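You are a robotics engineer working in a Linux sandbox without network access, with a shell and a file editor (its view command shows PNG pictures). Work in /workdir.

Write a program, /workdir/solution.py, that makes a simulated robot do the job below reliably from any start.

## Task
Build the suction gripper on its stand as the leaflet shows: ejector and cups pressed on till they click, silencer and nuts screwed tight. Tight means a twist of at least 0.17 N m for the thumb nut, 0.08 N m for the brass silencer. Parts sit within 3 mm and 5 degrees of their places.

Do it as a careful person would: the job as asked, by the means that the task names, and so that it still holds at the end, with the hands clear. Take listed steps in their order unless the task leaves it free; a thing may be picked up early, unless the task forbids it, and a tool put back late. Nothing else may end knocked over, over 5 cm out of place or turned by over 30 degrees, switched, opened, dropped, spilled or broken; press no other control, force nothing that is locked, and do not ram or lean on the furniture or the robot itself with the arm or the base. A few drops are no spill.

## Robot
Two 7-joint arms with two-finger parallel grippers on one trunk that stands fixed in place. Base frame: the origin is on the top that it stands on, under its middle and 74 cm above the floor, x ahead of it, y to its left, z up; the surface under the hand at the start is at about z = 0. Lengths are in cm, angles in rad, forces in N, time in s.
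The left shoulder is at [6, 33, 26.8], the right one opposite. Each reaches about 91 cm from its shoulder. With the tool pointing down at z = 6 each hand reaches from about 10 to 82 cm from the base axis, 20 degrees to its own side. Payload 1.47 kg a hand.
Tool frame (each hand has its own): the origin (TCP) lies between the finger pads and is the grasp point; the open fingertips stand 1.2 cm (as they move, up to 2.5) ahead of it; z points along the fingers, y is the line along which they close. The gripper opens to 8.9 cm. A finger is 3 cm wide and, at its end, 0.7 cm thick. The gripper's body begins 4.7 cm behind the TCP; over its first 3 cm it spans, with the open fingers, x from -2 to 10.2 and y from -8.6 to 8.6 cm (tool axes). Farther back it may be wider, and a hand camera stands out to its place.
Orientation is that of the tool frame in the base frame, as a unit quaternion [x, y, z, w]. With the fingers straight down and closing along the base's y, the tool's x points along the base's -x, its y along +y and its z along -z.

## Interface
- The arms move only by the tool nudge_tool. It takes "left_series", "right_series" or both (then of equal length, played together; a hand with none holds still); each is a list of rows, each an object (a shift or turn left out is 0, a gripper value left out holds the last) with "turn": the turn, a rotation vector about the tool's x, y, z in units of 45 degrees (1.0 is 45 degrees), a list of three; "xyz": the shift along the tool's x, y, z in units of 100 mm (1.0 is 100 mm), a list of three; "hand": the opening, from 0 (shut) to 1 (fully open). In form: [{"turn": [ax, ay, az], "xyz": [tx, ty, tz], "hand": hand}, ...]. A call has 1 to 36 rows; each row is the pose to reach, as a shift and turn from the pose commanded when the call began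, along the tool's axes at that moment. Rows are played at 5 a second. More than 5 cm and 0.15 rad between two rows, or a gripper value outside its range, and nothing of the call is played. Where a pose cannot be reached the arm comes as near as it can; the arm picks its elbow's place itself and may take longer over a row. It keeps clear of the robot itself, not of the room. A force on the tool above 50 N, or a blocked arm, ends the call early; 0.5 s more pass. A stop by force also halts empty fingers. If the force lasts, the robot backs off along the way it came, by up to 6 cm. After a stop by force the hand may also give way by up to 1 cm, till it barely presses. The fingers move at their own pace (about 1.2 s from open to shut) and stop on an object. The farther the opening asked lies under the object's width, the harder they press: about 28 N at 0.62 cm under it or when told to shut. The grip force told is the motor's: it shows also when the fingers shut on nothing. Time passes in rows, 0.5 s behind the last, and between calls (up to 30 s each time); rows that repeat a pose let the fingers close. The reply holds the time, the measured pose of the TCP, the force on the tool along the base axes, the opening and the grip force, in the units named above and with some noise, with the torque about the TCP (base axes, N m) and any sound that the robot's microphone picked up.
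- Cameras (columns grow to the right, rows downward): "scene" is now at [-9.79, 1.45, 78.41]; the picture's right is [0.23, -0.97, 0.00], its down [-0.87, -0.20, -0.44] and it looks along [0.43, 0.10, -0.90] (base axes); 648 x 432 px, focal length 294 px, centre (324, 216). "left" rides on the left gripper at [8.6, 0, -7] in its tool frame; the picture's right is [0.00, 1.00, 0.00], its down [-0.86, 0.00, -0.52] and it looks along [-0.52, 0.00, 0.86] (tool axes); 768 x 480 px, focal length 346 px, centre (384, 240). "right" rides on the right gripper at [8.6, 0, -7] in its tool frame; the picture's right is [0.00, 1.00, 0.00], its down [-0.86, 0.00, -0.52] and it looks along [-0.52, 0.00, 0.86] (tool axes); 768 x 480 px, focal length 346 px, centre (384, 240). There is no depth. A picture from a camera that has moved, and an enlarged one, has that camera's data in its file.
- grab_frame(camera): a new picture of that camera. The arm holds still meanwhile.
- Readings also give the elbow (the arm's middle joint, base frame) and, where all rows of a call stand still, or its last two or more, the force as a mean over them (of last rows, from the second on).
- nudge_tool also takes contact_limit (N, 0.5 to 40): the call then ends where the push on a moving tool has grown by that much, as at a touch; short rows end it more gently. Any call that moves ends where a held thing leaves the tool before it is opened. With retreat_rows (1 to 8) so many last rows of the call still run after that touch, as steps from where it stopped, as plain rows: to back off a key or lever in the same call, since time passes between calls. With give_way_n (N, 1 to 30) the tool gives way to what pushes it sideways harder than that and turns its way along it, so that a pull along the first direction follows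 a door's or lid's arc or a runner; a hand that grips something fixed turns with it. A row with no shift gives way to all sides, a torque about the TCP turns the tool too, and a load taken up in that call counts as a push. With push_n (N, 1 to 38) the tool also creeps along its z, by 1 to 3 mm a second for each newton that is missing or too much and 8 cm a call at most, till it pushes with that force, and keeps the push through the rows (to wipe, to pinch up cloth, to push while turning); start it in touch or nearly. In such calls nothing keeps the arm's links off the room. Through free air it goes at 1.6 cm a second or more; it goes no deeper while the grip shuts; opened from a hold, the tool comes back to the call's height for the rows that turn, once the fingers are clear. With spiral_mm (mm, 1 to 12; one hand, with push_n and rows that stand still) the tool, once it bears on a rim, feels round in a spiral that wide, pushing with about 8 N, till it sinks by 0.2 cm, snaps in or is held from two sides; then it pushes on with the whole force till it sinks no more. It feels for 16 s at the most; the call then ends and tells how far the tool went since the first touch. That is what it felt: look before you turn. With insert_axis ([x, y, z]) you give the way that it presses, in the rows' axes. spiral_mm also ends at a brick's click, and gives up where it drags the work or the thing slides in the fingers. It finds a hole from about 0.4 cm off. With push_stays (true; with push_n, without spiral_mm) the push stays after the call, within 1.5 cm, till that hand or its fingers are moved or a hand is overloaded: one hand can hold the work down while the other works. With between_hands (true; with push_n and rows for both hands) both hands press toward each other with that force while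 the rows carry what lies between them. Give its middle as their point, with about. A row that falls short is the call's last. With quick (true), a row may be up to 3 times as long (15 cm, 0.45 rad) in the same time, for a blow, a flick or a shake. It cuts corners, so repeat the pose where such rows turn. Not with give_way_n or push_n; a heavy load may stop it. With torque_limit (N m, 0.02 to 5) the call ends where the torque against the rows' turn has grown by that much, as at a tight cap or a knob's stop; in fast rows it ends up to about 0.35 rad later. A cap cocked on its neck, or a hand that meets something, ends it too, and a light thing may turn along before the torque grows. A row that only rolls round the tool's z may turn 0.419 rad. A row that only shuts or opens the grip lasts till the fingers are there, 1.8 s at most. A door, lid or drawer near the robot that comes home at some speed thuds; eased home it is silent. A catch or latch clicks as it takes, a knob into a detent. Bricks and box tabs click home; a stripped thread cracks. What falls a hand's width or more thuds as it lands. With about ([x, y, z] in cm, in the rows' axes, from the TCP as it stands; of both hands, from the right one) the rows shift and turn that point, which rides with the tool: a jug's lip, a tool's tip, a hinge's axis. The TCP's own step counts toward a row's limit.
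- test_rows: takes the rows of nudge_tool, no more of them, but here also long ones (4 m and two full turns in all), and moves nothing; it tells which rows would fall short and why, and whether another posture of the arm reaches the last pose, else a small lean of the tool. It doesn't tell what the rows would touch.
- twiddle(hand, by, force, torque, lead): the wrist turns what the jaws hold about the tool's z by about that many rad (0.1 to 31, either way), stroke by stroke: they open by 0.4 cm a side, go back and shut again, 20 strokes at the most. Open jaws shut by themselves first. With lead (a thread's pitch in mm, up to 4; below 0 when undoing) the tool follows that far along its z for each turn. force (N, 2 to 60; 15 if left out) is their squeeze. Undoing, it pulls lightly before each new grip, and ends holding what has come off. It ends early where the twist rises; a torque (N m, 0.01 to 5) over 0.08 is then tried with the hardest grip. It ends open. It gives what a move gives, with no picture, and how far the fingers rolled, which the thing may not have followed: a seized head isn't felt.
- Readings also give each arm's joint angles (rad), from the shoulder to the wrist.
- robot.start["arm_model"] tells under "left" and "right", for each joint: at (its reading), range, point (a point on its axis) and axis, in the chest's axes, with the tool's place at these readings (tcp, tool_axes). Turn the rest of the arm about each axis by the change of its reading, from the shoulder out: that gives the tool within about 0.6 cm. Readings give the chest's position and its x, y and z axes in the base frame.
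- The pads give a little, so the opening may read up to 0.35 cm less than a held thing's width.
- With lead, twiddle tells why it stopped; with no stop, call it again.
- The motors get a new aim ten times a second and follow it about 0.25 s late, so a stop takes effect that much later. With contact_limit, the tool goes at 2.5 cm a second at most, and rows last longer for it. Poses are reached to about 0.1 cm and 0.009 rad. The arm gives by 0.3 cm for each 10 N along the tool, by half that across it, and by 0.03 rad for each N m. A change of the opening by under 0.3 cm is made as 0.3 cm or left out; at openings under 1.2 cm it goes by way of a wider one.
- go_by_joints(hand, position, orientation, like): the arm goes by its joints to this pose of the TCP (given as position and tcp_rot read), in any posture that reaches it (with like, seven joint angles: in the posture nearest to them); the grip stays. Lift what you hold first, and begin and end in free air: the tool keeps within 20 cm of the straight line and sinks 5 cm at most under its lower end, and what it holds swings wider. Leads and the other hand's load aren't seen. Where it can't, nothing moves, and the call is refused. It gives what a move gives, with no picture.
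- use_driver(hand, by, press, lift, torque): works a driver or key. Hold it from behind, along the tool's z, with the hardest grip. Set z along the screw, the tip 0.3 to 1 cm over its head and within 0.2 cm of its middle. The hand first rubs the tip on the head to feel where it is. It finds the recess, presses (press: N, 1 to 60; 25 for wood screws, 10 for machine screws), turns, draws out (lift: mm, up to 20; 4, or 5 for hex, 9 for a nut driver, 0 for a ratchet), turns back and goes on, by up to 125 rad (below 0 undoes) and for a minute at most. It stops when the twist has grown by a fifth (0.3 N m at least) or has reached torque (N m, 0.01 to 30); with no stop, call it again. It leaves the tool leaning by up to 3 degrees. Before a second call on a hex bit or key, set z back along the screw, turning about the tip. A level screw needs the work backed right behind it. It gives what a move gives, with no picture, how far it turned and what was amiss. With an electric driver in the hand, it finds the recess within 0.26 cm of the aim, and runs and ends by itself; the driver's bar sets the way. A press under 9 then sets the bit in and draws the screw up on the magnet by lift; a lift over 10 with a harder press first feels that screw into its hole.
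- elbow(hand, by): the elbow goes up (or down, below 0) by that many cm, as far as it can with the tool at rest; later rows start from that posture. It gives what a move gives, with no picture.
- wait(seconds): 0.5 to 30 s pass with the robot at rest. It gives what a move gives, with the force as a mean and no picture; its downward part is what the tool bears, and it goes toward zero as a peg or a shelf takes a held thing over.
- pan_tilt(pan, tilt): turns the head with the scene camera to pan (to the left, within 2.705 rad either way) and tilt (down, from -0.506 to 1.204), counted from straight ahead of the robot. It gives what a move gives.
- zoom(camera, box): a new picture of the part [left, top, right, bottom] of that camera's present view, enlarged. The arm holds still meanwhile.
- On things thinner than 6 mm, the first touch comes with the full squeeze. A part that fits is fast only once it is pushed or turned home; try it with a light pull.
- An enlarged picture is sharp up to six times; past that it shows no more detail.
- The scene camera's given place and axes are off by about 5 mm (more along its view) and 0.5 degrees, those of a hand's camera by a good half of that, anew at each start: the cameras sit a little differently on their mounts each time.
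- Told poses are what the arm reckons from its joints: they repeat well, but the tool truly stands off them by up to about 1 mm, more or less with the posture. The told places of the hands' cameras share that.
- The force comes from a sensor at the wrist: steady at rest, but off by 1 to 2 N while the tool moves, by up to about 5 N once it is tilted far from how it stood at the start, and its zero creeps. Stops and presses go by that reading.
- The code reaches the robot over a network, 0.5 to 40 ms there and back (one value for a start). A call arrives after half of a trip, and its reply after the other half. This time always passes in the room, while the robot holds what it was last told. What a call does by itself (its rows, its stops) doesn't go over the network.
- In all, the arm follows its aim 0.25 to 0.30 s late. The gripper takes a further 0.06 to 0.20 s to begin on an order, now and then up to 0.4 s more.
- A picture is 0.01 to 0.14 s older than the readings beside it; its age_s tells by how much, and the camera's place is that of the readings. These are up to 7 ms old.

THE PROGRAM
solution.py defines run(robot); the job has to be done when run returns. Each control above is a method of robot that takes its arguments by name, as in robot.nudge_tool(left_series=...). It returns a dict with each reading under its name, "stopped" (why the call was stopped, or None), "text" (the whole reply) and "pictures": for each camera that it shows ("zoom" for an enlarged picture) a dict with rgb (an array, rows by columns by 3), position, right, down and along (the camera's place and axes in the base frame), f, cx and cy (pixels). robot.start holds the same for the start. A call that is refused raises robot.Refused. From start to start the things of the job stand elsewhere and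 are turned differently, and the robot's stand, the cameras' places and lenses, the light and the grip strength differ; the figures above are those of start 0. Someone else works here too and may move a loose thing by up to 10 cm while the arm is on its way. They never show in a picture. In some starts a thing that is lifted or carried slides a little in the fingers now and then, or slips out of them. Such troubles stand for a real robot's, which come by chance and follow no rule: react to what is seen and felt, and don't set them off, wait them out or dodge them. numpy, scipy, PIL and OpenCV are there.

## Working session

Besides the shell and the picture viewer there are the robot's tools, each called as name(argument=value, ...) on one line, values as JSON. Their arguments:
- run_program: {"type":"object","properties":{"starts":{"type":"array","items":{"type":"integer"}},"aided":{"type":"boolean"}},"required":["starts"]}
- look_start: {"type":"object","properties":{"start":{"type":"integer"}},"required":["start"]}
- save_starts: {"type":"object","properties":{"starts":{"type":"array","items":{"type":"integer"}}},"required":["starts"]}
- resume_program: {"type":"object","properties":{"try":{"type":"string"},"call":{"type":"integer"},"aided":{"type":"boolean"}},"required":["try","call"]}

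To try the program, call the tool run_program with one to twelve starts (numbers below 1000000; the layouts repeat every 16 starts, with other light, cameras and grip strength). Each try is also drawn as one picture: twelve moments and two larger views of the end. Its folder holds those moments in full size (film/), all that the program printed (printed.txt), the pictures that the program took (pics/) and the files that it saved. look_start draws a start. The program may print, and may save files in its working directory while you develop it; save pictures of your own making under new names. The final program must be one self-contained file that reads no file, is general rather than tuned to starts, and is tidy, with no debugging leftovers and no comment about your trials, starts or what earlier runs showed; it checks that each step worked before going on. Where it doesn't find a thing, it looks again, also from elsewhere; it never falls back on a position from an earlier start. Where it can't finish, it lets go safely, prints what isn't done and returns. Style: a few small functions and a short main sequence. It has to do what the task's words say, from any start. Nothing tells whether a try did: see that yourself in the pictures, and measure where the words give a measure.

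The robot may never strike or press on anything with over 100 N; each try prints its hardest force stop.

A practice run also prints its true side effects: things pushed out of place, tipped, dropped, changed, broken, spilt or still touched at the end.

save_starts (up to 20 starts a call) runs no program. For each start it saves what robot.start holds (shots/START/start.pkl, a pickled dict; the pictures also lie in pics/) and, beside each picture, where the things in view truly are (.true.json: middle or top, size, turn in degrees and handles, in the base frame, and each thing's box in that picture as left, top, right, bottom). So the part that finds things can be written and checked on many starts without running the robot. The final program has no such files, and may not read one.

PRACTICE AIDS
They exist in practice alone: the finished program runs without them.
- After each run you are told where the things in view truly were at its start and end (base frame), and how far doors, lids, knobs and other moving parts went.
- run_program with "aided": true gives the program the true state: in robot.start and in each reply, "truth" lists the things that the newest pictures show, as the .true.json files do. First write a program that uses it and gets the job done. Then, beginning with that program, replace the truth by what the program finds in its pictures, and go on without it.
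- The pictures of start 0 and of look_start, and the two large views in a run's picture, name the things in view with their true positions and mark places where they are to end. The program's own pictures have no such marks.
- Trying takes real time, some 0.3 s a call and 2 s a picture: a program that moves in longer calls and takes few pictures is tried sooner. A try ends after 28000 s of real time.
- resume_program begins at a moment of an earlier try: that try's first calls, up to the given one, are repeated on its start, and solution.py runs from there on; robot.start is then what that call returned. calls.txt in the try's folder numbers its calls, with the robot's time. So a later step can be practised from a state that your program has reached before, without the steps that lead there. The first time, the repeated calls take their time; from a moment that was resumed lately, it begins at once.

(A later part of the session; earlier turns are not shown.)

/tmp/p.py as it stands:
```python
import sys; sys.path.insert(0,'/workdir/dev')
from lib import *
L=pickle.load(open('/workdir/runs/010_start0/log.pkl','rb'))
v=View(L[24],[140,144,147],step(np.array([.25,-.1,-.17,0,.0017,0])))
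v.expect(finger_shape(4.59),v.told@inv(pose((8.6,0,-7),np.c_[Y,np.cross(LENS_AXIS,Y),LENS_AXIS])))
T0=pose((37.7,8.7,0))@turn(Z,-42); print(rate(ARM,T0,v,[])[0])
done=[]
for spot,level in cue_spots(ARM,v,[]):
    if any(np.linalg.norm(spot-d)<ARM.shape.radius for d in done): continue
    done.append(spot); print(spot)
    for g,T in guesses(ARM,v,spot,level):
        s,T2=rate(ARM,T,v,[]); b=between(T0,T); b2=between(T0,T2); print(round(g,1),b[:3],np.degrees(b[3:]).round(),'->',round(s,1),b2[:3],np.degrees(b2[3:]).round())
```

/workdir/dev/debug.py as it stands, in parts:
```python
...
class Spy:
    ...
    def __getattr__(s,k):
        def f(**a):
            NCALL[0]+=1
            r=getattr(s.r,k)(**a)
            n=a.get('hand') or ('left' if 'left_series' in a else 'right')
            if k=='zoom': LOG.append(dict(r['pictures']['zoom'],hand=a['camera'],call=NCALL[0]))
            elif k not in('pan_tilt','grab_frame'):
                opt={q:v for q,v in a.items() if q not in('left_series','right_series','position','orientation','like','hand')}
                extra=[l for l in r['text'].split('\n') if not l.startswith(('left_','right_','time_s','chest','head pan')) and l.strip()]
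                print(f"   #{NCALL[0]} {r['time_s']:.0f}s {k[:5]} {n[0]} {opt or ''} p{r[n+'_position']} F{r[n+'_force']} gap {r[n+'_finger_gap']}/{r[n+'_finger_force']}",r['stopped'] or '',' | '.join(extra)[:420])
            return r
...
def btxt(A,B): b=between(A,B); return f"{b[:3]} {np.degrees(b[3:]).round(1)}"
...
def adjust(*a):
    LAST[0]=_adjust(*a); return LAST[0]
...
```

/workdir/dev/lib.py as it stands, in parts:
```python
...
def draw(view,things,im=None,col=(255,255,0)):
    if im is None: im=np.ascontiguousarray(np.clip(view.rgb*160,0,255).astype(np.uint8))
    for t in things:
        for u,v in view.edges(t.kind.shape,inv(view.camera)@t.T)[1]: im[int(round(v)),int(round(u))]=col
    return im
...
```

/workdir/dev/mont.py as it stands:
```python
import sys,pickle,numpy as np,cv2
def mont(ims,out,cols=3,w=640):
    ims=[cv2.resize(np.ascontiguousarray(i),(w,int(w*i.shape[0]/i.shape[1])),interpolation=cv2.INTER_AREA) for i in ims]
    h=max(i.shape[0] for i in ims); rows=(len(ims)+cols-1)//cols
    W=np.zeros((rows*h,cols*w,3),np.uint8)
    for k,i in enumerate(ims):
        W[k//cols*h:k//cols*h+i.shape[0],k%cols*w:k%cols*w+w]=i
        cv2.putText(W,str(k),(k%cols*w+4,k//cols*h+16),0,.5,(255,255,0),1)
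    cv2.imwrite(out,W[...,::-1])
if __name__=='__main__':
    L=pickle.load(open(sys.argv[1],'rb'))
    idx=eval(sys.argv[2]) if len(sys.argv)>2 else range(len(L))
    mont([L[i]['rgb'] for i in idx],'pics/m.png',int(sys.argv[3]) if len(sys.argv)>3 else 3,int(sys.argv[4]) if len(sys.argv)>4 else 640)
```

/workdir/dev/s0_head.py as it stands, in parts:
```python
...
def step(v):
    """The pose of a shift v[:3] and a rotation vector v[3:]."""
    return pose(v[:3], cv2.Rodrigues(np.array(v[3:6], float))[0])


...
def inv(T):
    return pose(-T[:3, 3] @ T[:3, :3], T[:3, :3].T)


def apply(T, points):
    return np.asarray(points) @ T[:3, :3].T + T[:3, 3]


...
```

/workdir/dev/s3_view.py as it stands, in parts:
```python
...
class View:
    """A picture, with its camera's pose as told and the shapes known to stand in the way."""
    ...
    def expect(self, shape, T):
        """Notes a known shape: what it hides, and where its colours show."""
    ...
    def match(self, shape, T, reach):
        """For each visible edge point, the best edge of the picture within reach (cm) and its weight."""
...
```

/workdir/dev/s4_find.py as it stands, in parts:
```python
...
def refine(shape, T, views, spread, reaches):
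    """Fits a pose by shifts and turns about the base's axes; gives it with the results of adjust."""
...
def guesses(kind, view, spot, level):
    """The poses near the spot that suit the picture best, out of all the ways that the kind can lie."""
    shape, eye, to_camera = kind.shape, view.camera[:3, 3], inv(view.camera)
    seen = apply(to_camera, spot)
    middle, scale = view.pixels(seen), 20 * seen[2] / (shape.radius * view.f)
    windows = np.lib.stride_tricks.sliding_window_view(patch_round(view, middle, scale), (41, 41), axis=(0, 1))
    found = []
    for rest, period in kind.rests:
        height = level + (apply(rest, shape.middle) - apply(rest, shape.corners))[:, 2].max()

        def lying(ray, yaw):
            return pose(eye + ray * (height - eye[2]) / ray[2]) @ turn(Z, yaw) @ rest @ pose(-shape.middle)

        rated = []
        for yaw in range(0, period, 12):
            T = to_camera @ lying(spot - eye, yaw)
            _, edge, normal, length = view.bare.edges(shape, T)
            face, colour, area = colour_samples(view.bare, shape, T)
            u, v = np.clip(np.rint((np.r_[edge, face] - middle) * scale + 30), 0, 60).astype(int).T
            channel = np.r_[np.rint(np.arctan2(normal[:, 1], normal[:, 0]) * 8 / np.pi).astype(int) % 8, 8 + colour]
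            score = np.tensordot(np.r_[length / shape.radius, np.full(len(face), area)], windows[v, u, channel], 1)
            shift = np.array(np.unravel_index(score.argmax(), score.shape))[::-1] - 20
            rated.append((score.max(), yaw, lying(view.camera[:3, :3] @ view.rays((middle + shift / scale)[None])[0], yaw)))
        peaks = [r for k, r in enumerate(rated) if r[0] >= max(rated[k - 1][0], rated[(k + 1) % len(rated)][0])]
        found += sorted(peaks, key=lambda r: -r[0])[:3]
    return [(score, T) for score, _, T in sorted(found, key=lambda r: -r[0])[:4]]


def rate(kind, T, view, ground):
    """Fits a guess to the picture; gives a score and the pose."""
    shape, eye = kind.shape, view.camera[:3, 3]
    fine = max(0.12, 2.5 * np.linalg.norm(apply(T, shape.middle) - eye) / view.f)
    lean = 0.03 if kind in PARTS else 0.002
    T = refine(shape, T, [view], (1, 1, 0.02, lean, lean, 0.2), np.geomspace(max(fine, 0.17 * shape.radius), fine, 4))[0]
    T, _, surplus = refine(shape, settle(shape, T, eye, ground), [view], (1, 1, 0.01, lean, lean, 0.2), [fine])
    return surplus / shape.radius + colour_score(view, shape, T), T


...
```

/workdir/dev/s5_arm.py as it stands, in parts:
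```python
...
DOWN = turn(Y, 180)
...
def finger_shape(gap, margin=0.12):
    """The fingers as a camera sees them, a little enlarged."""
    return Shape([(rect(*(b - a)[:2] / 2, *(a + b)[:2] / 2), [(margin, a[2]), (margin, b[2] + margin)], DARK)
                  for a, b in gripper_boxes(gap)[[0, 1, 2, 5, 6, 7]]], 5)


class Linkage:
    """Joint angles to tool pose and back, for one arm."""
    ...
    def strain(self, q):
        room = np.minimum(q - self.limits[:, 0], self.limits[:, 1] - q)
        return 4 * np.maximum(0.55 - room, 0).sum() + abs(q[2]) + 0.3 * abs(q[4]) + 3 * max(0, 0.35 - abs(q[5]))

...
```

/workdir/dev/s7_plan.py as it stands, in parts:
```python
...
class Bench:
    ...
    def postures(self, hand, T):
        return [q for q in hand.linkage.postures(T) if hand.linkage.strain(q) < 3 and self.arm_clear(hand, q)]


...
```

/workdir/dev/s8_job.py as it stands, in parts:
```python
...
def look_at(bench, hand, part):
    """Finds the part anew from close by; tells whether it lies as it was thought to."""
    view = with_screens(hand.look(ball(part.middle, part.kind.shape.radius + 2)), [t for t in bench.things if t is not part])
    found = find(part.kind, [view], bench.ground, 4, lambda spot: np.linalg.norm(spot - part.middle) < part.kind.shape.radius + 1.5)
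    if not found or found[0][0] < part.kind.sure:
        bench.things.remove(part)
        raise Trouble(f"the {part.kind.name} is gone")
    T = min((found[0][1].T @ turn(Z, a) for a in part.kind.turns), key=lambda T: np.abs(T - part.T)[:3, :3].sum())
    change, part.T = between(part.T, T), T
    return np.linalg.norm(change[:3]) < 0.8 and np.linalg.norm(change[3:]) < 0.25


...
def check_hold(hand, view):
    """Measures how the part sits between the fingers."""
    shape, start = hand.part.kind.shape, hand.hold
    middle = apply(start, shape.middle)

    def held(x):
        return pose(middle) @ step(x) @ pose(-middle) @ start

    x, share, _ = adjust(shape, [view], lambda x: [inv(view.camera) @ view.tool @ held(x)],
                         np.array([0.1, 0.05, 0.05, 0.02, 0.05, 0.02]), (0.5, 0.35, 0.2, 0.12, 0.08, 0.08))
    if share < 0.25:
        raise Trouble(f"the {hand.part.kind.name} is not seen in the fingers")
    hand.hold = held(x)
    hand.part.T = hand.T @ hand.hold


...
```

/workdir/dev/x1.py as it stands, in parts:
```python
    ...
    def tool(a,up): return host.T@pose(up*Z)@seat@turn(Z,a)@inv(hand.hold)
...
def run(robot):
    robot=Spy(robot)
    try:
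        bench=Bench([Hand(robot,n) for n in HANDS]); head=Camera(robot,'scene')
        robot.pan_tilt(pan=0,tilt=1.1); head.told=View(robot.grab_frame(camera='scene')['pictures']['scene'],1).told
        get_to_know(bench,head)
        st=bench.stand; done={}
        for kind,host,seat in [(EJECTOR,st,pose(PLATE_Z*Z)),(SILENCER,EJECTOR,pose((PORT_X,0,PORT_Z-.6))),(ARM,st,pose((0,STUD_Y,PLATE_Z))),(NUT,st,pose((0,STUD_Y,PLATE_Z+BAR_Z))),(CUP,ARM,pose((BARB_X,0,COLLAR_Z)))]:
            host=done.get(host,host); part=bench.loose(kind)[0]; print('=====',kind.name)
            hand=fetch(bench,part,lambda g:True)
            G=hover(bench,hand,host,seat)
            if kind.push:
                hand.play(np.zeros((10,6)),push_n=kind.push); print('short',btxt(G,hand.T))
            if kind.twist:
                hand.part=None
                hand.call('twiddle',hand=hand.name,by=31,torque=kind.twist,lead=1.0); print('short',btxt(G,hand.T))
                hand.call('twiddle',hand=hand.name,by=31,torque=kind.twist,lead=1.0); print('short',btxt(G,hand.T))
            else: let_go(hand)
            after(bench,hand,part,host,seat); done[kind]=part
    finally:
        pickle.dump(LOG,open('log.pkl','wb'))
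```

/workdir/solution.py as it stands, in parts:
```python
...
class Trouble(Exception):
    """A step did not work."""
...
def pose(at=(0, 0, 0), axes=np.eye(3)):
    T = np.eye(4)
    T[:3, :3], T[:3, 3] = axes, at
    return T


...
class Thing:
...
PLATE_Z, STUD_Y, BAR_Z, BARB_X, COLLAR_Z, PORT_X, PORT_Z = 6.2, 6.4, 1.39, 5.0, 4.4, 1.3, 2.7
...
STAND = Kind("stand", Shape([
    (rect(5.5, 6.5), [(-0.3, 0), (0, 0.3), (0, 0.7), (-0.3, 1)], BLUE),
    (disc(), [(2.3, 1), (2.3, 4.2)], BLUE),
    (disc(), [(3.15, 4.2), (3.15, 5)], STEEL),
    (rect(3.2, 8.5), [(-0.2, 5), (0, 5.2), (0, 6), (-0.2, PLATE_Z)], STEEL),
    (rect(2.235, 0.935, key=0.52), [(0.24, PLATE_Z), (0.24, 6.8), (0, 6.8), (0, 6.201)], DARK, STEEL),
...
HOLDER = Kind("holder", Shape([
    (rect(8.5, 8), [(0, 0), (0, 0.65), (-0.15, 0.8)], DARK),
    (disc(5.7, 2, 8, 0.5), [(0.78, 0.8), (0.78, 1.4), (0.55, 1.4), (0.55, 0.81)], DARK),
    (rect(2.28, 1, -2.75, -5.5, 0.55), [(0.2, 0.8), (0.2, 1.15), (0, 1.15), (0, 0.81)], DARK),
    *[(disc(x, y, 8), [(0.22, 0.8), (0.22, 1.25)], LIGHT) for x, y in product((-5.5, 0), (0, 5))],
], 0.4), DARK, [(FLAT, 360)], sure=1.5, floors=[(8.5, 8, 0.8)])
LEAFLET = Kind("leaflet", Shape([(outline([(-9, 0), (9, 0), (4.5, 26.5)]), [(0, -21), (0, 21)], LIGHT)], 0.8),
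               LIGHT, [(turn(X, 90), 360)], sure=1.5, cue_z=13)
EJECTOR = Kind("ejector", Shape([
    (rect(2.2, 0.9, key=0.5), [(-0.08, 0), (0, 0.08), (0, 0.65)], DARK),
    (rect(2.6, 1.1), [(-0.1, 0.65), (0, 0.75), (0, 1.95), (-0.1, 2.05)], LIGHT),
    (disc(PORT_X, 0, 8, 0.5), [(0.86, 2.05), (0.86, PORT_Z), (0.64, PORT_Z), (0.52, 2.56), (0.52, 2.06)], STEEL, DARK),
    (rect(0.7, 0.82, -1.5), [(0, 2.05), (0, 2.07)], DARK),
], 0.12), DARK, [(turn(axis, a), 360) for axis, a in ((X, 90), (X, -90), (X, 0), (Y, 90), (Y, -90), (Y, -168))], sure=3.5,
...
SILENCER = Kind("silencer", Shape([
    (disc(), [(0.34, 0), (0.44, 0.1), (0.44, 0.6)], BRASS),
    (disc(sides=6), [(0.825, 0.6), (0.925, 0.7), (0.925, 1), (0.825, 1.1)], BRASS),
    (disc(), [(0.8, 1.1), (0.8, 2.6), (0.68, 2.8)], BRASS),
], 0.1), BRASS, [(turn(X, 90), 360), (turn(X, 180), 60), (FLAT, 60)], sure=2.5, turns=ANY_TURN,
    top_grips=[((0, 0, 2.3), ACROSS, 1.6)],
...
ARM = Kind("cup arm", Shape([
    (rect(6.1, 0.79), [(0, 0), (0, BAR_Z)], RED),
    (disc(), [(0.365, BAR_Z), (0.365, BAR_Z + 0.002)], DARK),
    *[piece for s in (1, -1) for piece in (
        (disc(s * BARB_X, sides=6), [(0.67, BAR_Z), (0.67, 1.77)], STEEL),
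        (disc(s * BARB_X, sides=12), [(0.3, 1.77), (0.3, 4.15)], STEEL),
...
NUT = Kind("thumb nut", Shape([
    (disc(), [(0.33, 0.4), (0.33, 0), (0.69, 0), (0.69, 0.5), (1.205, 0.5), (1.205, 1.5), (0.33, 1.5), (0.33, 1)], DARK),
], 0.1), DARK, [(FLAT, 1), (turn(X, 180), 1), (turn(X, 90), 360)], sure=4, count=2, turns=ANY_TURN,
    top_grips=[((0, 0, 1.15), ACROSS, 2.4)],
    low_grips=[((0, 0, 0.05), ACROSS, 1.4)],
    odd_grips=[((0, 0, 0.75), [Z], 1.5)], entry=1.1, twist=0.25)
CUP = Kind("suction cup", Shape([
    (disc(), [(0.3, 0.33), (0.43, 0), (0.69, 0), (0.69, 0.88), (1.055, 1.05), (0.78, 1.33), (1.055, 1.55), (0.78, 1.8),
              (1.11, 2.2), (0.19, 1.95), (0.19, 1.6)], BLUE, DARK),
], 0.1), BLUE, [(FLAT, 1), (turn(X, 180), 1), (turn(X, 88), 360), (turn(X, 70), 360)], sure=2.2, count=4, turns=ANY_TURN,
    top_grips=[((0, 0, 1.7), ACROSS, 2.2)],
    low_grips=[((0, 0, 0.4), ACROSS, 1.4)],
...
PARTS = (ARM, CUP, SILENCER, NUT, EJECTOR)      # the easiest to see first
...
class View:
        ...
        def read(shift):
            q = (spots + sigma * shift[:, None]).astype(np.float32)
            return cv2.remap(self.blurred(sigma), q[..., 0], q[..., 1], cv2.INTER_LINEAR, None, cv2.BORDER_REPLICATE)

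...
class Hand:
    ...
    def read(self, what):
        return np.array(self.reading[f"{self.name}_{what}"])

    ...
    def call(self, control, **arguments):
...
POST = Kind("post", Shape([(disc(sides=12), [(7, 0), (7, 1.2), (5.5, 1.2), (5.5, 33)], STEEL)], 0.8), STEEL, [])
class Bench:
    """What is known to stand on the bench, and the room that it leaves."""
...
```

```bash
cd /workdir/dev; python3 - <<'EOF'
p='s4_find.py'; s=open(p).read()
s=s.replace("for yaw in range(0, period, 12):","for yaw in range(0, period, 12 if shape.radius < 4 else 4):")
s=s.replace("np.geomspace(max(fine, 0.17 * shape.radius), fine, 4)","np.geomspace(max(fine, 0.12 * shape.radius + 0.1), fine, 5)")
open(p,'w').write(s)
p='s8_job.py'; s=open(p).read()
s=s.replace("""    if not found or found[0][0] < part.kind.sure:
        bench.things.remove(part)
        raise Trouble(f"the {part.kind.name} is gone")
    T = min((found[0][1].T @ turn""","""    score, T = max([rate(part.kind, part.T, view, bench.ground), *[(s, thing.T) for s, thing in found]], key=lambda pair: pair[0])
    if score < part.kind.sure:
        bench.things.remove(part)
        raise Trouble(f"the {part.kind.name} is gone")
    T = min((T @ turn""")
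s=s.replace("    if share < 0.25:\n        raise Trouble(f\"the {hand","    if share < 0.15:\n        raise Trouble(f\"the {hand")
open(p,'w').write(s)
p='debug.py'; s=open(p).read()
s=s.replace("""if not l.startswith(('left_','right_','time_s','chest','head pan')) and l.strip()]""","""if not l.startswith(('left_','right_','time_s','chest','head pan','stopped')) and 'joints allow' not in l and l.strip()]""").replace("r['stopped'] or '',","(r['stopped'] or '').split('; the commanded')[0].replace('the force on the tool changed by as much as was asked','TOUCH'),")
s+='''
def snapshot(bench,head,extra=None):
    th=bench.things
    D=dict(things=[(t.kind.name,t.T,t.loose) for t in th],hands=[dict(h.__dict__,robot=None,reading=None,linkage=h.linkage.__dict__,camera=cam_state(h.camera),part=th.index(h.part) if h.part else None) for h in bench.hands],head=cam_state(head),extra=extra,call=NCALL[0])
    pickle.dump(D,open(f'state_{NCALL[0]}.pkl','wb'))
def cam_state(c): return dict(c.__dict__,robot=None,first=dict(f=c.first.f,centre=c.first.centre))
def restore(robot,D):
    def obj(cls,d,**k): o=cls.__new__(cls); o.__dict__.update(d); o.__dict__.update(k); return o
    cam=lambda d: obj(Camera,d,robot=robot,first=obj(View,d['first']))
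    K={k.name:k for k in (*PARTS,STAND,HOLDER,LEAFLET,POST)}
    th=[Thing(K[n],T,l) for n,T,l in D['things']]
    H=[obj(Hand,d,robot=robot,reading=robot.start,linkage=obj(Linkage,d['linkage']),camera=cam(d['camera']),part=None if d['part'] is None else th[d['part']]) for d in D['hands']]
    b=Bench(H); b.things=th; b.leaflet,b.stand,b.holder=th[3:6]; NCALL[0]=D['call']
    return b,cam(D['head']),D['extra']
'''
open(p,'w').write(s)
p='x1.py'; s=open(p).read()
s=s.replace("(EJECTOR,st,pose(PLATE_Z*Z)),(SILENCER,EJECTOR,pose((PORT_X,0,PORT_Z-.6))),","").replace("(NUT,st,pose((0,STUD_Y,PLATE_Z+BAR_Z))),(CUP,ARM,pose((BARB_X,0,COLLAR_Z)))]","(NUT,st,pose((0,STUD_Y,PLATE_Z+BAR_Z))),(CUP,ARM,pose((BARB_X,0,COLLAR_Z))),(CUP,ARM,pose((-BARB_X,0,COLLAR_Z)))]")
s=s.replace("            G=hover","            snapshot(bench,head)\n            G=hover")
s=s.replace("                hand.call('twiddle',hand=hand.name,by=31,torque=kind.twist,lead=1.0); print('short',btxt(G,hand.T))\n            else","                if not hand.reading['stopped']: hand.call('twiddle',hand=hand.name,by=31,torque=kind.twist,lead=1.0); print('short',btxt(G,hand.T))\n            else")
open(p,'w').write(s)
EOF
OMP_NUM_THREADS=1 timeout 400 python3 /tmp/p.py | head -4; cat s[0-8]_*.py debug.py x1.py > ../solution.py; cd ..; python3 -c "import solution"
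```

```text
3.7450359047481347
[38.08  8.26  1.  ]
2.8 [-1.43  0.67  0.84] [92. -2. -2.] -> 0.3 [-1.56  0.76  0.87] [92. -0.  0.]
2.3 [-1.52 -0.5   0.84] [   2. -128. -124.] -> 0.1 [-1.34 -0.89  0.84] [   0. -129. -125.]
```

run_program(starts=[0,10])

```text
start 0: the program crashed; ended at 106 s after 43 calls; force stops 0; side effects: vg arm0 is still touched; picture: runs/011_start0/film.png
truly, at the start (base frame, cm): cup arm middle [37.7, 8.7, 2.6], turned -132.0 degrees; cup arm middle [24.1, 31.0, 2.6], turned -68.0 degrees; thumb nut middle [33.5, 27.9, 0.8], turned -10.0 degrees; suction cup middle [32.0, -13.0, 1.9], turned -66.0 degrees; suction cup middle [10.5, 15.3, 1.1], turned 26.0 degrees; thumb nut middle [41.3, 31.3, 0.8], turned -90.0 degrees; suction cup middle [28.8, 2.4, 1.1], turned 91.0 degrees; suction cup middle [42.5, -3.6, 1.1], turned -107.0 degrees; vacuum ejector middle [13.1, 5.8, 1.1], turned -116.0 degrees; brass silencer middle [25.0, -22.9, 0.8], turned 144.0 degrees; leaflet middle [57.2, 23.6, 13.3], turned -82.0 degrees; cup holder middle [27.0, -7.5, 0.7], turned -90.0 degrees
truly, at the end (base frame, cm): cup arm middle [37.8, 8.6, 18.1], turned -133.0 degrees; cup arm middle [24.1, 31.0, 2.6], turned -68.0 degrees; thumb nut middle [33.5, 27.9, 0.8], turned -10.0 degrees; suction cup middle [32.0, -13.0, 1.9], turned -66.0 degrees; suction cup middle [10.5, 15.3, 1.1], turned 26.0 degrees; thumb nut middle [41.3, 31.3, 0.8], turned -90.0 degrees; suction cup middle [28.8, 2.4, 1.1], turned 91.0 degrees; suction cup middle [42.5, -3.6, 1.1], turned -107.0 degrees; vacuum ejector middle [13.1, 5.8, 1.1], turned -116.0 degrees; brass silencer middle [25.0, -22.9, 0.8], turned 144.0 degrees; leaflet middle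 [57.2, 23.6, 13.3], turned -82.0 degrees; cup holder middle [27.0, -7.5, 0.7], turned -90.0 degrees
.1] gap 8.88/0.0  
   #25 44s nudge r {'contact_limit': 8} p[24.99, 13.95, 21.01] F[0.1, 0.2, -0.4] gap 8.88/0.1  
   #27 47s go_by r  p[23.93, 14.97, 25.02] F[0.3, 0.0, -0.1] gap 8.88/0.0  
   #28 48s nudge r {'contact_limit': 8} p[24.03, 14.96, 24.96] F[0.2, 0.1, -0.2] gap 8.88/0.1  
   #30 51s go_by r  p[24.97, 15.96, 21.0] F[0.6, 0.3, 0.2] gap 8.88/0.1  
   #31 52s nudge r {'contact_limit': 8} p[25.0, 15.94, 20.96] F[0.1, 0.0, 0.4] gap 8.88/0.0  
   #33 54s go_by r  p[21.0, 14.95, 31.03] F[0.2, 0.0, 0.3] gap 8.88/0.0  
   #34 56s nudge r {'contact_limit': 8} p[20.99, 14.98, 30.92] F[0.4, -0.1, 0.3] gap 8.88/0.1  
calibrate: right n4 mount [ 0.22 -0.5  -0.3 ] [-0.   0.2  0.4] stand [25.08 15.03  0.  ] yaw -0.0 tilt 0.0 share 0.56 (0.5s)
calibrate: scene n3 mount [-0.02 -0.01 -0.33] [ 0.3 -0.6 -0.1] stand [25.08 15.03  0.  ] yaw -0.0 tilt 0.0 share 0.21 (0.2s)
find: cup arm 4.9 [37.8  8.7  2.6] t1; 4.5 [24.  31.1  2.6] t0; 1.4 [23.3 33.   0.8] t93 (6.2s)
find: suction cup 8.2 [ 32.  -12.9   1.9] t0; 6.7 [42.6 -3.5  1.1] t0; 6.7 [28.9  2.5  1.1] t0; 6.5 [10.5 15.3  1.1] t0 (8.8s)
find: silencer 4.4 [ 25.  -22.9   0.8] t90 (2.7s)
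find: thumb nut 10.2 [41.4 31.5  0.7] t0; 10.1 [33.6 28.   0.7] t0; 3.5 [48.2 43.3  1.2] t90 (4.0s)
find: ejector 8.0 [12.9  6.   1.1] t90; 2.6 [25.6  0.4  2.1] t0 (9.0s)
===== cup arm
   #36 90s go_by r  p[30.0, -44.0, 32.0] F[0.3, 0.1, 0.3] gap 8.88/0.0  
   #37 92s go_by l  p[37.71, 8.52, 16.77] F[0.4, 0.1, -0.3] gap 8.88/0.1  
   #38 96s nudge l {'contact_limit': 8} p[37.75, 8.65, 10.15] F[0.2, 0.4, -0.2] gap 4.56/0.0  
find: cup arm 2.2 [37.6  8.8  2.6] t1; 1.1 [37.9 10.8  0.8] t91; 0.8 [37.4 11.3  0.8] t92 (1.1s)
look_at: True [37.72  8.62  0.04] yaw 137.6 tilt 0.3 pic 14 (1.1s)
   #40 98s nudge l  p[37.74, 8.7, 8.2] F[0.2, 0.5, -0.2] gap 3.15/0.0  
   #41 101s nudge l {'contact_limit': 5} p[37.67, 8.6, 3.09] F[0.5, 0.1, 0.0] gap 3.15/0.1  
   #42 103s nudge l  p[37.67, 8.58, 3.08] F[0.6, 0.3, -0.3] gap 1.59/27.0  
   #43 106s nudge l  p[37.73, 8.63, 18.61] F[0.6, 0.3, -1.5] gap 1.59/27.5  
Traceback (most recent call last):
  File "solution.py", line 1214, in run
    G=hover(bench,hand,host,seat)
  File "solution.py", line 1186, in hover
    a=next(a for a in ok if bench.postures(hand,tool(a,0)))
StopIteration

start 10: the program crashed; ended at 148 s after 62 calls; force stops 0; side effects: vg nut0 is still touched; picture: runs/011_start10/film.png
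truly, at the start (base frame, cm): cup arm middle [30.7, 13.1, 2.6], turned -116.0 degrees; cup arm middle [14.9, 9.7, 2.6], turned -43.0 degrees; thumb nut middle [45.4, 13.9, 0.8], turned 89.0 degrees; suction cup middle [34.5, 5.7, 2.1], turned -38.0 degrees; suction cup middle [43.4, 7.5, 1.1], turned 124.0 degrees; thumb nut middle [43.7, 21.3, 0.8], turned -119.0 degrees; suction cup middle [12.4, -10.2, 1.1], turned -125.0 degrees; suction cup middle [25.5, -4.0, 2.1], turned -60.0 degrees; vacuum ejector middle [51.8, -27.5, 1.1], turned 94.0 degrees; brass silencer middle [48.1, -3.6, 0.8], turned -87.0 degrees; cup holder middle [32.0, -22.5, 0.7], turned -90.0 degrees; leaflet middle [62.8, -0.2, 13.3], turned -88.0 degrees
truly, at the end (base frame, cm): cup arm middle [29.6, 3.2, 5.1], turned 90.0 degrees; cup arm middle [14.9, 9.7, 2.6], turned -43.0 degrees; thumb nut middle [30.1, 6.3, 10.7], turned 73.0 degrees; suction cup middle [34.5, 5.7, 2.1], turned -38.0 degrees; suction cup middle [43.4, 7.5, 1.1], turned 124.0 degrees; thumb nut middle [43.7, 21.3, 0.8], turned -119.0 degrees; suction cup middle [12.4, -10.2, 1.1], turned -125.0 degrees; suction cup middle [25.5, -4.0, 2.1], turned -60.0 degrees; vacuum ejector middle [51.8, -27.5, 1.1], turned 94.0 degrees; brass silencer middle [48.1, -3.6, 0.8], turned -87.0 degrees; cup holder middle [32.0, -22.5, 0.7], turned -90.0 degrees; leaflet middle [62.8, -0.2, 13.3], turned -88.0 degrees
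5, 14.52, 3.14] F[-0.1, 0.2, 0.3] gap 1.6/26.3  
   #43 110s nudge l  p[28.0, 14.54, 18.64] F[0.4, 0.0, -1.0] gap 1.6/26.8  
   #44 111s go_by l  p[26.9, 6.2, 18.65] F[0.2, -0.3, -1.3] gap 1.6/26.3  
   #45 114s nudge l {'contact_limit': 8} p[26.87, 6.32, 12.99] F[0.5, 0.1, -0.7] gap 1.6/26.5  
check_hold: cup arm x [-0.09  0.07  0.02] [-0.1  0.  -0.4] share 0.40 pic 15 (0.0s)
host [ 0.12 -0.04  0.01] [-0.  -0.   0.1] 0.39
   #47 116s nudge l  p[26.88, 6.11, 12.14] F[0.4, -0.1, -0.8] gap 1.6/26.4  
   #48 118s nudge l {'contact_limit': 5} p[26.98, 6.1, 11.81] F[0.4, 0.0, 0.9] gap 1.6/26.4 stopped in row 7 (left hand): TOUCH 
short [-0.07 -0.07 -2.47] [ 0.  -0.5 -0.2]
   #49 119s nudge l  p[26.98, 6.1, 11.81] F[0.0, 0.0, 0.3] gap 2.83/0.0  
   #50 122s nudge l  p[26.86, 6.12, 16.79] F[0.2, -0.2, -0.1] gap 2.83/0.1  
AFTER cup arm [-0.    0.   -0.01] [ 0.1  0.  -0.8] 0.04 pic 16
===== thumb nut
   #52 123s nudge l  p[26.94, 6.16, 18.01] F[0.1, 0.0, 0.2] gap 2.83/0.0  
   #53 129s go_by l  p[45.4, 13.99, 18.01] F[0.4, 0.0, 0.2] gap 2.83/0.0  
   #54 134s nudge l {'contact_limit': 8} p[45.29, 13.91, 10.16] F[0.2, 0.0, 0.2] gap 5.44/0.1  
find: thumb nut 9.8 [45.4 14.   0.8] t0 (0.8s)
look_at: True [45.44 14.    0.  ] yaw 1.2 tilt 0.2 pic 17 (0.9s)
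   #56 136s nudge l  p[45.43, 13.97, 8.29] F[0.2, -0.1, 0.1] gap 4.04/0.0  
   #57 139s nudge l {'contact_limit': 5} p[45.49, 14.02, 3.18] F[0.4, 0.0, 0.3] gap 4.04/0.1  
   #58 140s nudge l  p[45.5, 14.0, 3.29] F[0.3, 0.0, 0.5] gap 2.4/24.4  
   #59 143s nudge l  p[45.47, 14.02, 18.75] F[0.3, 0.1, -0.1] gap 2.4/24.1  
   #60 145s go_by l  p[30.02, 6.27, 18.74] F[0.3, 0.1, -0.2] gap 2.4/24.6  
   #61 148s nudge l {'contact_limit': 8} p[30.08, 6.26, 13.26] F[0.2, -0.1, 0.1] gap 2.4/24.0  
check_hold TROUBLE the thumb nut is not seen in the fingers
Traceback (most recent call last):
  File "solution.py", line 1214, in run
    G=hover(bench,hand,host,seat)
  File "solution.py", line 1189, in hover
    check_hold(hand,view)
    ~~~~~~~~~~^^^^^^^^^^^
  File "solution.py", line 1153, in w
    try: r=f(*a,**k)
           ~^^^^^^^^
  File "solution.py", line 1066, in check_hold
    raise Trouble(f"the {hand.part.kind.name} is not seen in the fingers")
<run_path>.Trouble: the thumb nut is not seen in the fingers
```

```bash
cd /workdir; python3 dev/mont.py runs/011_start10/log.pkl "[14,15,16,18]" 2 768; grep -e calibrate -e look_at runs/011_start10/printed.txt
```

```text
calibrate: left n4 mount [ 0.12  0.   -0.14] [-0.1  0.  -0.4] stand [30.04  0.1   0.  ] yaw 0.3 tilt 0.0 share 0.51 (0.7s)
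calibrate: right n4 mount [-0.36 -0.19 -0.34] [ 0.4  0.2 -0.1] stand [29.94 -0.09  0.  ] yaw 0.3 tilt 0.0 share 0.51 (0.4s)
calibrate: scene n3 mount [0.   0.04 0.27] [ 0.3  0.1 -0.2] stand [29.94 -0.09  0.  ] yaw 0.3 tilt 0.0 share 0.24 (0.2s)
look_at: True [30.78 13.24  0.01] yaw 153.9 tilt 0.1 pic 14 (1.5s)
look_at: True [45.44 14.    0.  ] yaw 1.2 tilt 0.2 pic 17 (0.9s)
```

View /workdir/pics/m.png

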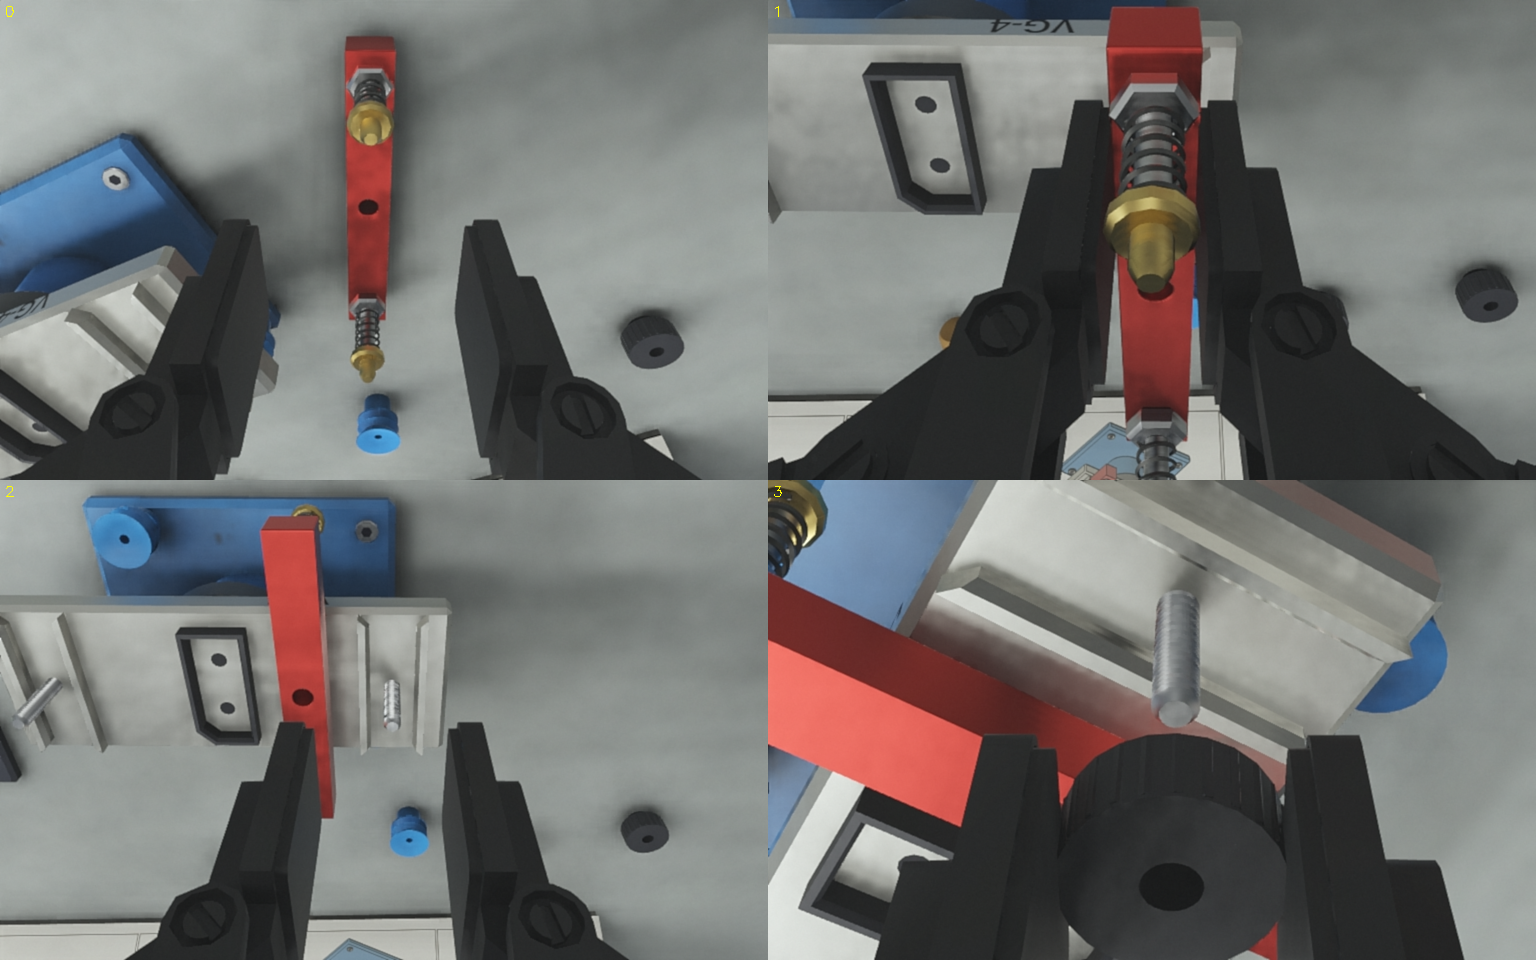

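```bash
cd /workdir/dev; cat > /tmp/p.py <<'EOF'
import sys; sys.path.insert(0,'/workdir/dev')
from lib import *
st=pickle.load(open('/workdir/shots/0/start.pkl','rb')); K=Linkage(st,'left'); print(K.limits.T)
for z in (3,10,14,19):
    o=[]
    for r in (14,16,18,20,22,24,26):
        Q=K.postures(pose((6+r*.85,33-r*.52,z))@DOWN); o.append(f"{r}:{K.strain(Q[0]):.1f}/q4={Q[0][3]:.2f}" if Q else f'{r}:-')
    print(z,o)
L=pickle.load(open('/workdir/runs/011_start10/log.pkl','rb'))
D=pickle.load(open('/workdir/runs/011_start10/state_59.pkl','rb')); h=D['hands'][0]
v=View(L[18],h['camera']['white'],h['camera']['mount']); v.tool=v.told@inv(h['lens']); v.expect(finger_shape(2.4),v.tool)
start=h['hold']; middle=apply(start,NUT.shape.middle); print(start.round(2),v.f)
held=lambda x: pose(middle) @ step(x) @ pose(-middle) @ start
x,share,sur=adjust(NUT.shape,[v],lambda x:[inv(v.camera)@v.tool@held(x)],np.array([0.1, 0.05, 0.05, 0.02, 0.05, 0.02]), (0.5, 0.35, 0.2, 0.12, 0.08, 0.08)); print(x,share,sur)
im=draw(v,[Thing(NUT,v.tool@held(x))]); im=(255*(im/255.)**.6).astype(np.uint8)
i,uv,n,l,w=v.match(NUT.shape,inv(v.camera)@v.tool@held(x),.08)
for (a,b),k in zip(uv,w): cv2.circle(im,(int(a),int(b)),2,(int(255*(1-k)),int(255*k),0),-1)
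cv2.imwrite('/workdir/pics/m.png',im[...,::-1]); print(v.rgb[400,400],v.rgb[300,400],v.rgb[400,250])
EOF
OMP_NUM_THREADS=1 timeout 400 python3 /tmp/p.py
```

```text
[[-3.05 -2.02 -3.05 -0.05 -3.05 -1.66 -3.05]
 [ 3.05  2.06  3.05  3.16  3.05  3.11  3.05]]
3 ['14:-', '16:-', '18:-', '20:-', '22:-', '24:-', '26:1.8/q4=2.99']
10 ['14:-', '16:-', '18:-', '20:-', '22:-', '24:1.7/q4=3.00', '26:1.5/q4=2.94']
14 ['14:-', '16:-', '18:-', '20:-', '22:1.7/q4=2.98', '24:1.5/q4=2.93', '26:1.3/q4=2.87']
19 ['14:1.7/q4=3.00', '16:1.6/q4=2.98', '18:1.5/q4=2.94', '20:1.3/q4=2.91', '22:1.2/q4=2.86', '24:1.0/q4=2.82', '26:0.8/q4=2.77']
[[-0.71  0.7   0.    0.03]
 [ 0.7   0.71 -0.   -0.03]
 [-0.   -0.   -1.    3.29]
 [ 0.    0.    0.    1.  ]] 1192.5
[ 0.    0.    0.   -0.    0.01 -0.  ] 0.1294218098043453 -0.6253187519973449
[0.19 0.19 0.19] [0.33 0.32 0.32] [0.26 0.26 0.27]
```

View /workdir/pics/m.png

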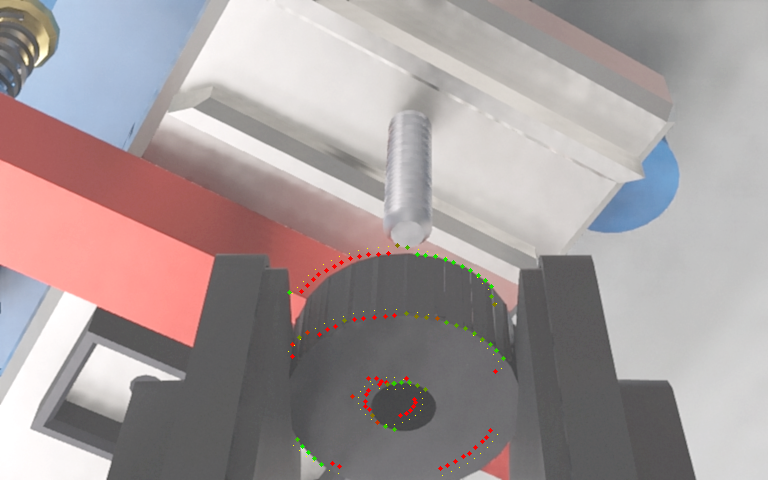

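```bash
cd /workdir/dev; cat > /tmp/q.py <<'EOF'
exec(open('/tmp/p.py').read().split("for z in")[0]+"L=pickle"+open('/tmp/p.py').read().split("L=pickle")[1].split("x,share,sur")[0])
P=lambda x:[inv(v.camera)@v.tool@held(x)]
for sp in ([0.1, 0.05, 0.05, 0.02, 0.05, 0.02],[.3,.3,.2,.02,.1,.02]):
  for R in ((.5,),(.5,.35),(.5,.35,.2),(.5,.35,.2,.12),(.5,.35,.2,.12,.08),(.3,.3,.2,.2,.14,.14,.1,.1,.08)):
    x,share,sur=adjust(NUT.shape,[v],P,np.array(sp),R); print(R[-1],(x*100).round(),round(share,2),round(sur,1))
i,uv,n,l,w=v.match(NUT.shape,P(x)[0],.08); print(l.sum())
EOF
OMP_NUM_THREADS=1 timeout 400 python3 /tmp/q.py | tail -13
```

```text
0.5 [-2.  1. -0.  0.  0.  0.] 0.49 2.6
0.35 [-2.  1. -0.  0.  0.  0.] 0.44 2.1
0.2 [-2.  1. -0.  0.  1. -0.] 0.32 1.1
0.12 [-1.  1. -0.  0.  1. -0.] 0.21 0.1
0.08 [ 0. -0.  0. -0.  1. -0.] 0.14 -0.5
0.08 [ 0.  0.  0. -0.  1. -0.] 0.13 -0.6
0.5 [-6. 10. -1.  0.  1. -0.] 0.56 3.2
0.35 [-7. 13. -1.  0.  1.  0.] 0.63 3.7
0.2 [-8. 13. -0. -0.  0. -0.] 0.64 4.1
0.12 [-9. 13.  0. -0. -0.  0.] 0.64 4.0
0.08 [-10.  13.   1.  -0.  -0.   0.] 0.62 3.9
0.08 [-10.  13.   1.  -0.  -0.   0.] 0.62 3.9
9.21191441453682
```

```bash
cd /workdir/dev; cat > /tmp/q.py <<'EOF'
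import sys; sys.path.insert(0,'/workdir/dev')
from lib import *
L=pickle.load(open('/workdir/runs/011_start10/log.pkl','rb'))
D=pickle.load(open('/workdir/runs/011_start10/state_43.pkl','rb')); h=D['hands'][0]
v=View(L[15],h['camera']['white'],h['camera']['mount']); v.tool=v.told@inv(h['lens']); v.expect(finger_shape(1.6),v.tool)
start=h['hold']; middle=apply(start,ARM.shape.middle)
held=lambda x: pose(middle) @ step(x) @ pose(-middle) @ start
x,share,sur=adjust(ARM.shape,[v],lambda x:[inv(v.camera)@v.tool@held(x)],np.array([.3,.3,.2,.03,.1,.03]),(.5,.35,.2,.12,.08,.08)); print(x[:3],np.degrees(x[3:]),share,(v.tool@held(x))[:3,3])
v.expect(ARM.shape,v.tool@held(x))
S=D['things'][4][1]
for d in ((0,0),(.2,.2),(-.2,.2),(.2,-.2),(-.2,-.2),(0,.4)):
    T,share,_=refine(STAND.shape,pose((*d,0))@S,[v],(.3,.3,.03,.001,.001,.01),(.6,.45,.3,.2,.12,.08,.08)); print(d,T[:3,3],round(np.degrees(T[1,0]),2),round(share,2),apply(T,(0,6.4,8.7)))
EOF
OMP_NUM_THREADS=1 timeout 400 python3 /tmp/q.py
```

```text
[-0.11  0.08  0.04] [ 0.12 -0.02 -0.47] 0.43309783448633316 [29.97  6.42  9.82]
(0, 0) [30.07  0.1   0.01] 0.37 0.53 [30.02  6.51  8.7 ]
(0.2, 0.2) [30.07  0.1   0.01] 0.37 0.53 [30.02  6.51  8.7 ]
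(-0.2, 0.2) [29.74  0.1   0.  ] 0.34 0.25 [29.7  6.5  8.7]
(0.2, -0.2) [30.07  0.1   0.  ] 0.37 0.53 [30.02  6.51  8.7 ]
(-0.2, -0.2) [29.75 -0.13  0.  ] 0.32 0.18 [29.7   6.27  8.7 ]
(0, 0.4) [30.06  0.1   0.01] 0.37 0.53 [30.02  6.51  8.71]
```

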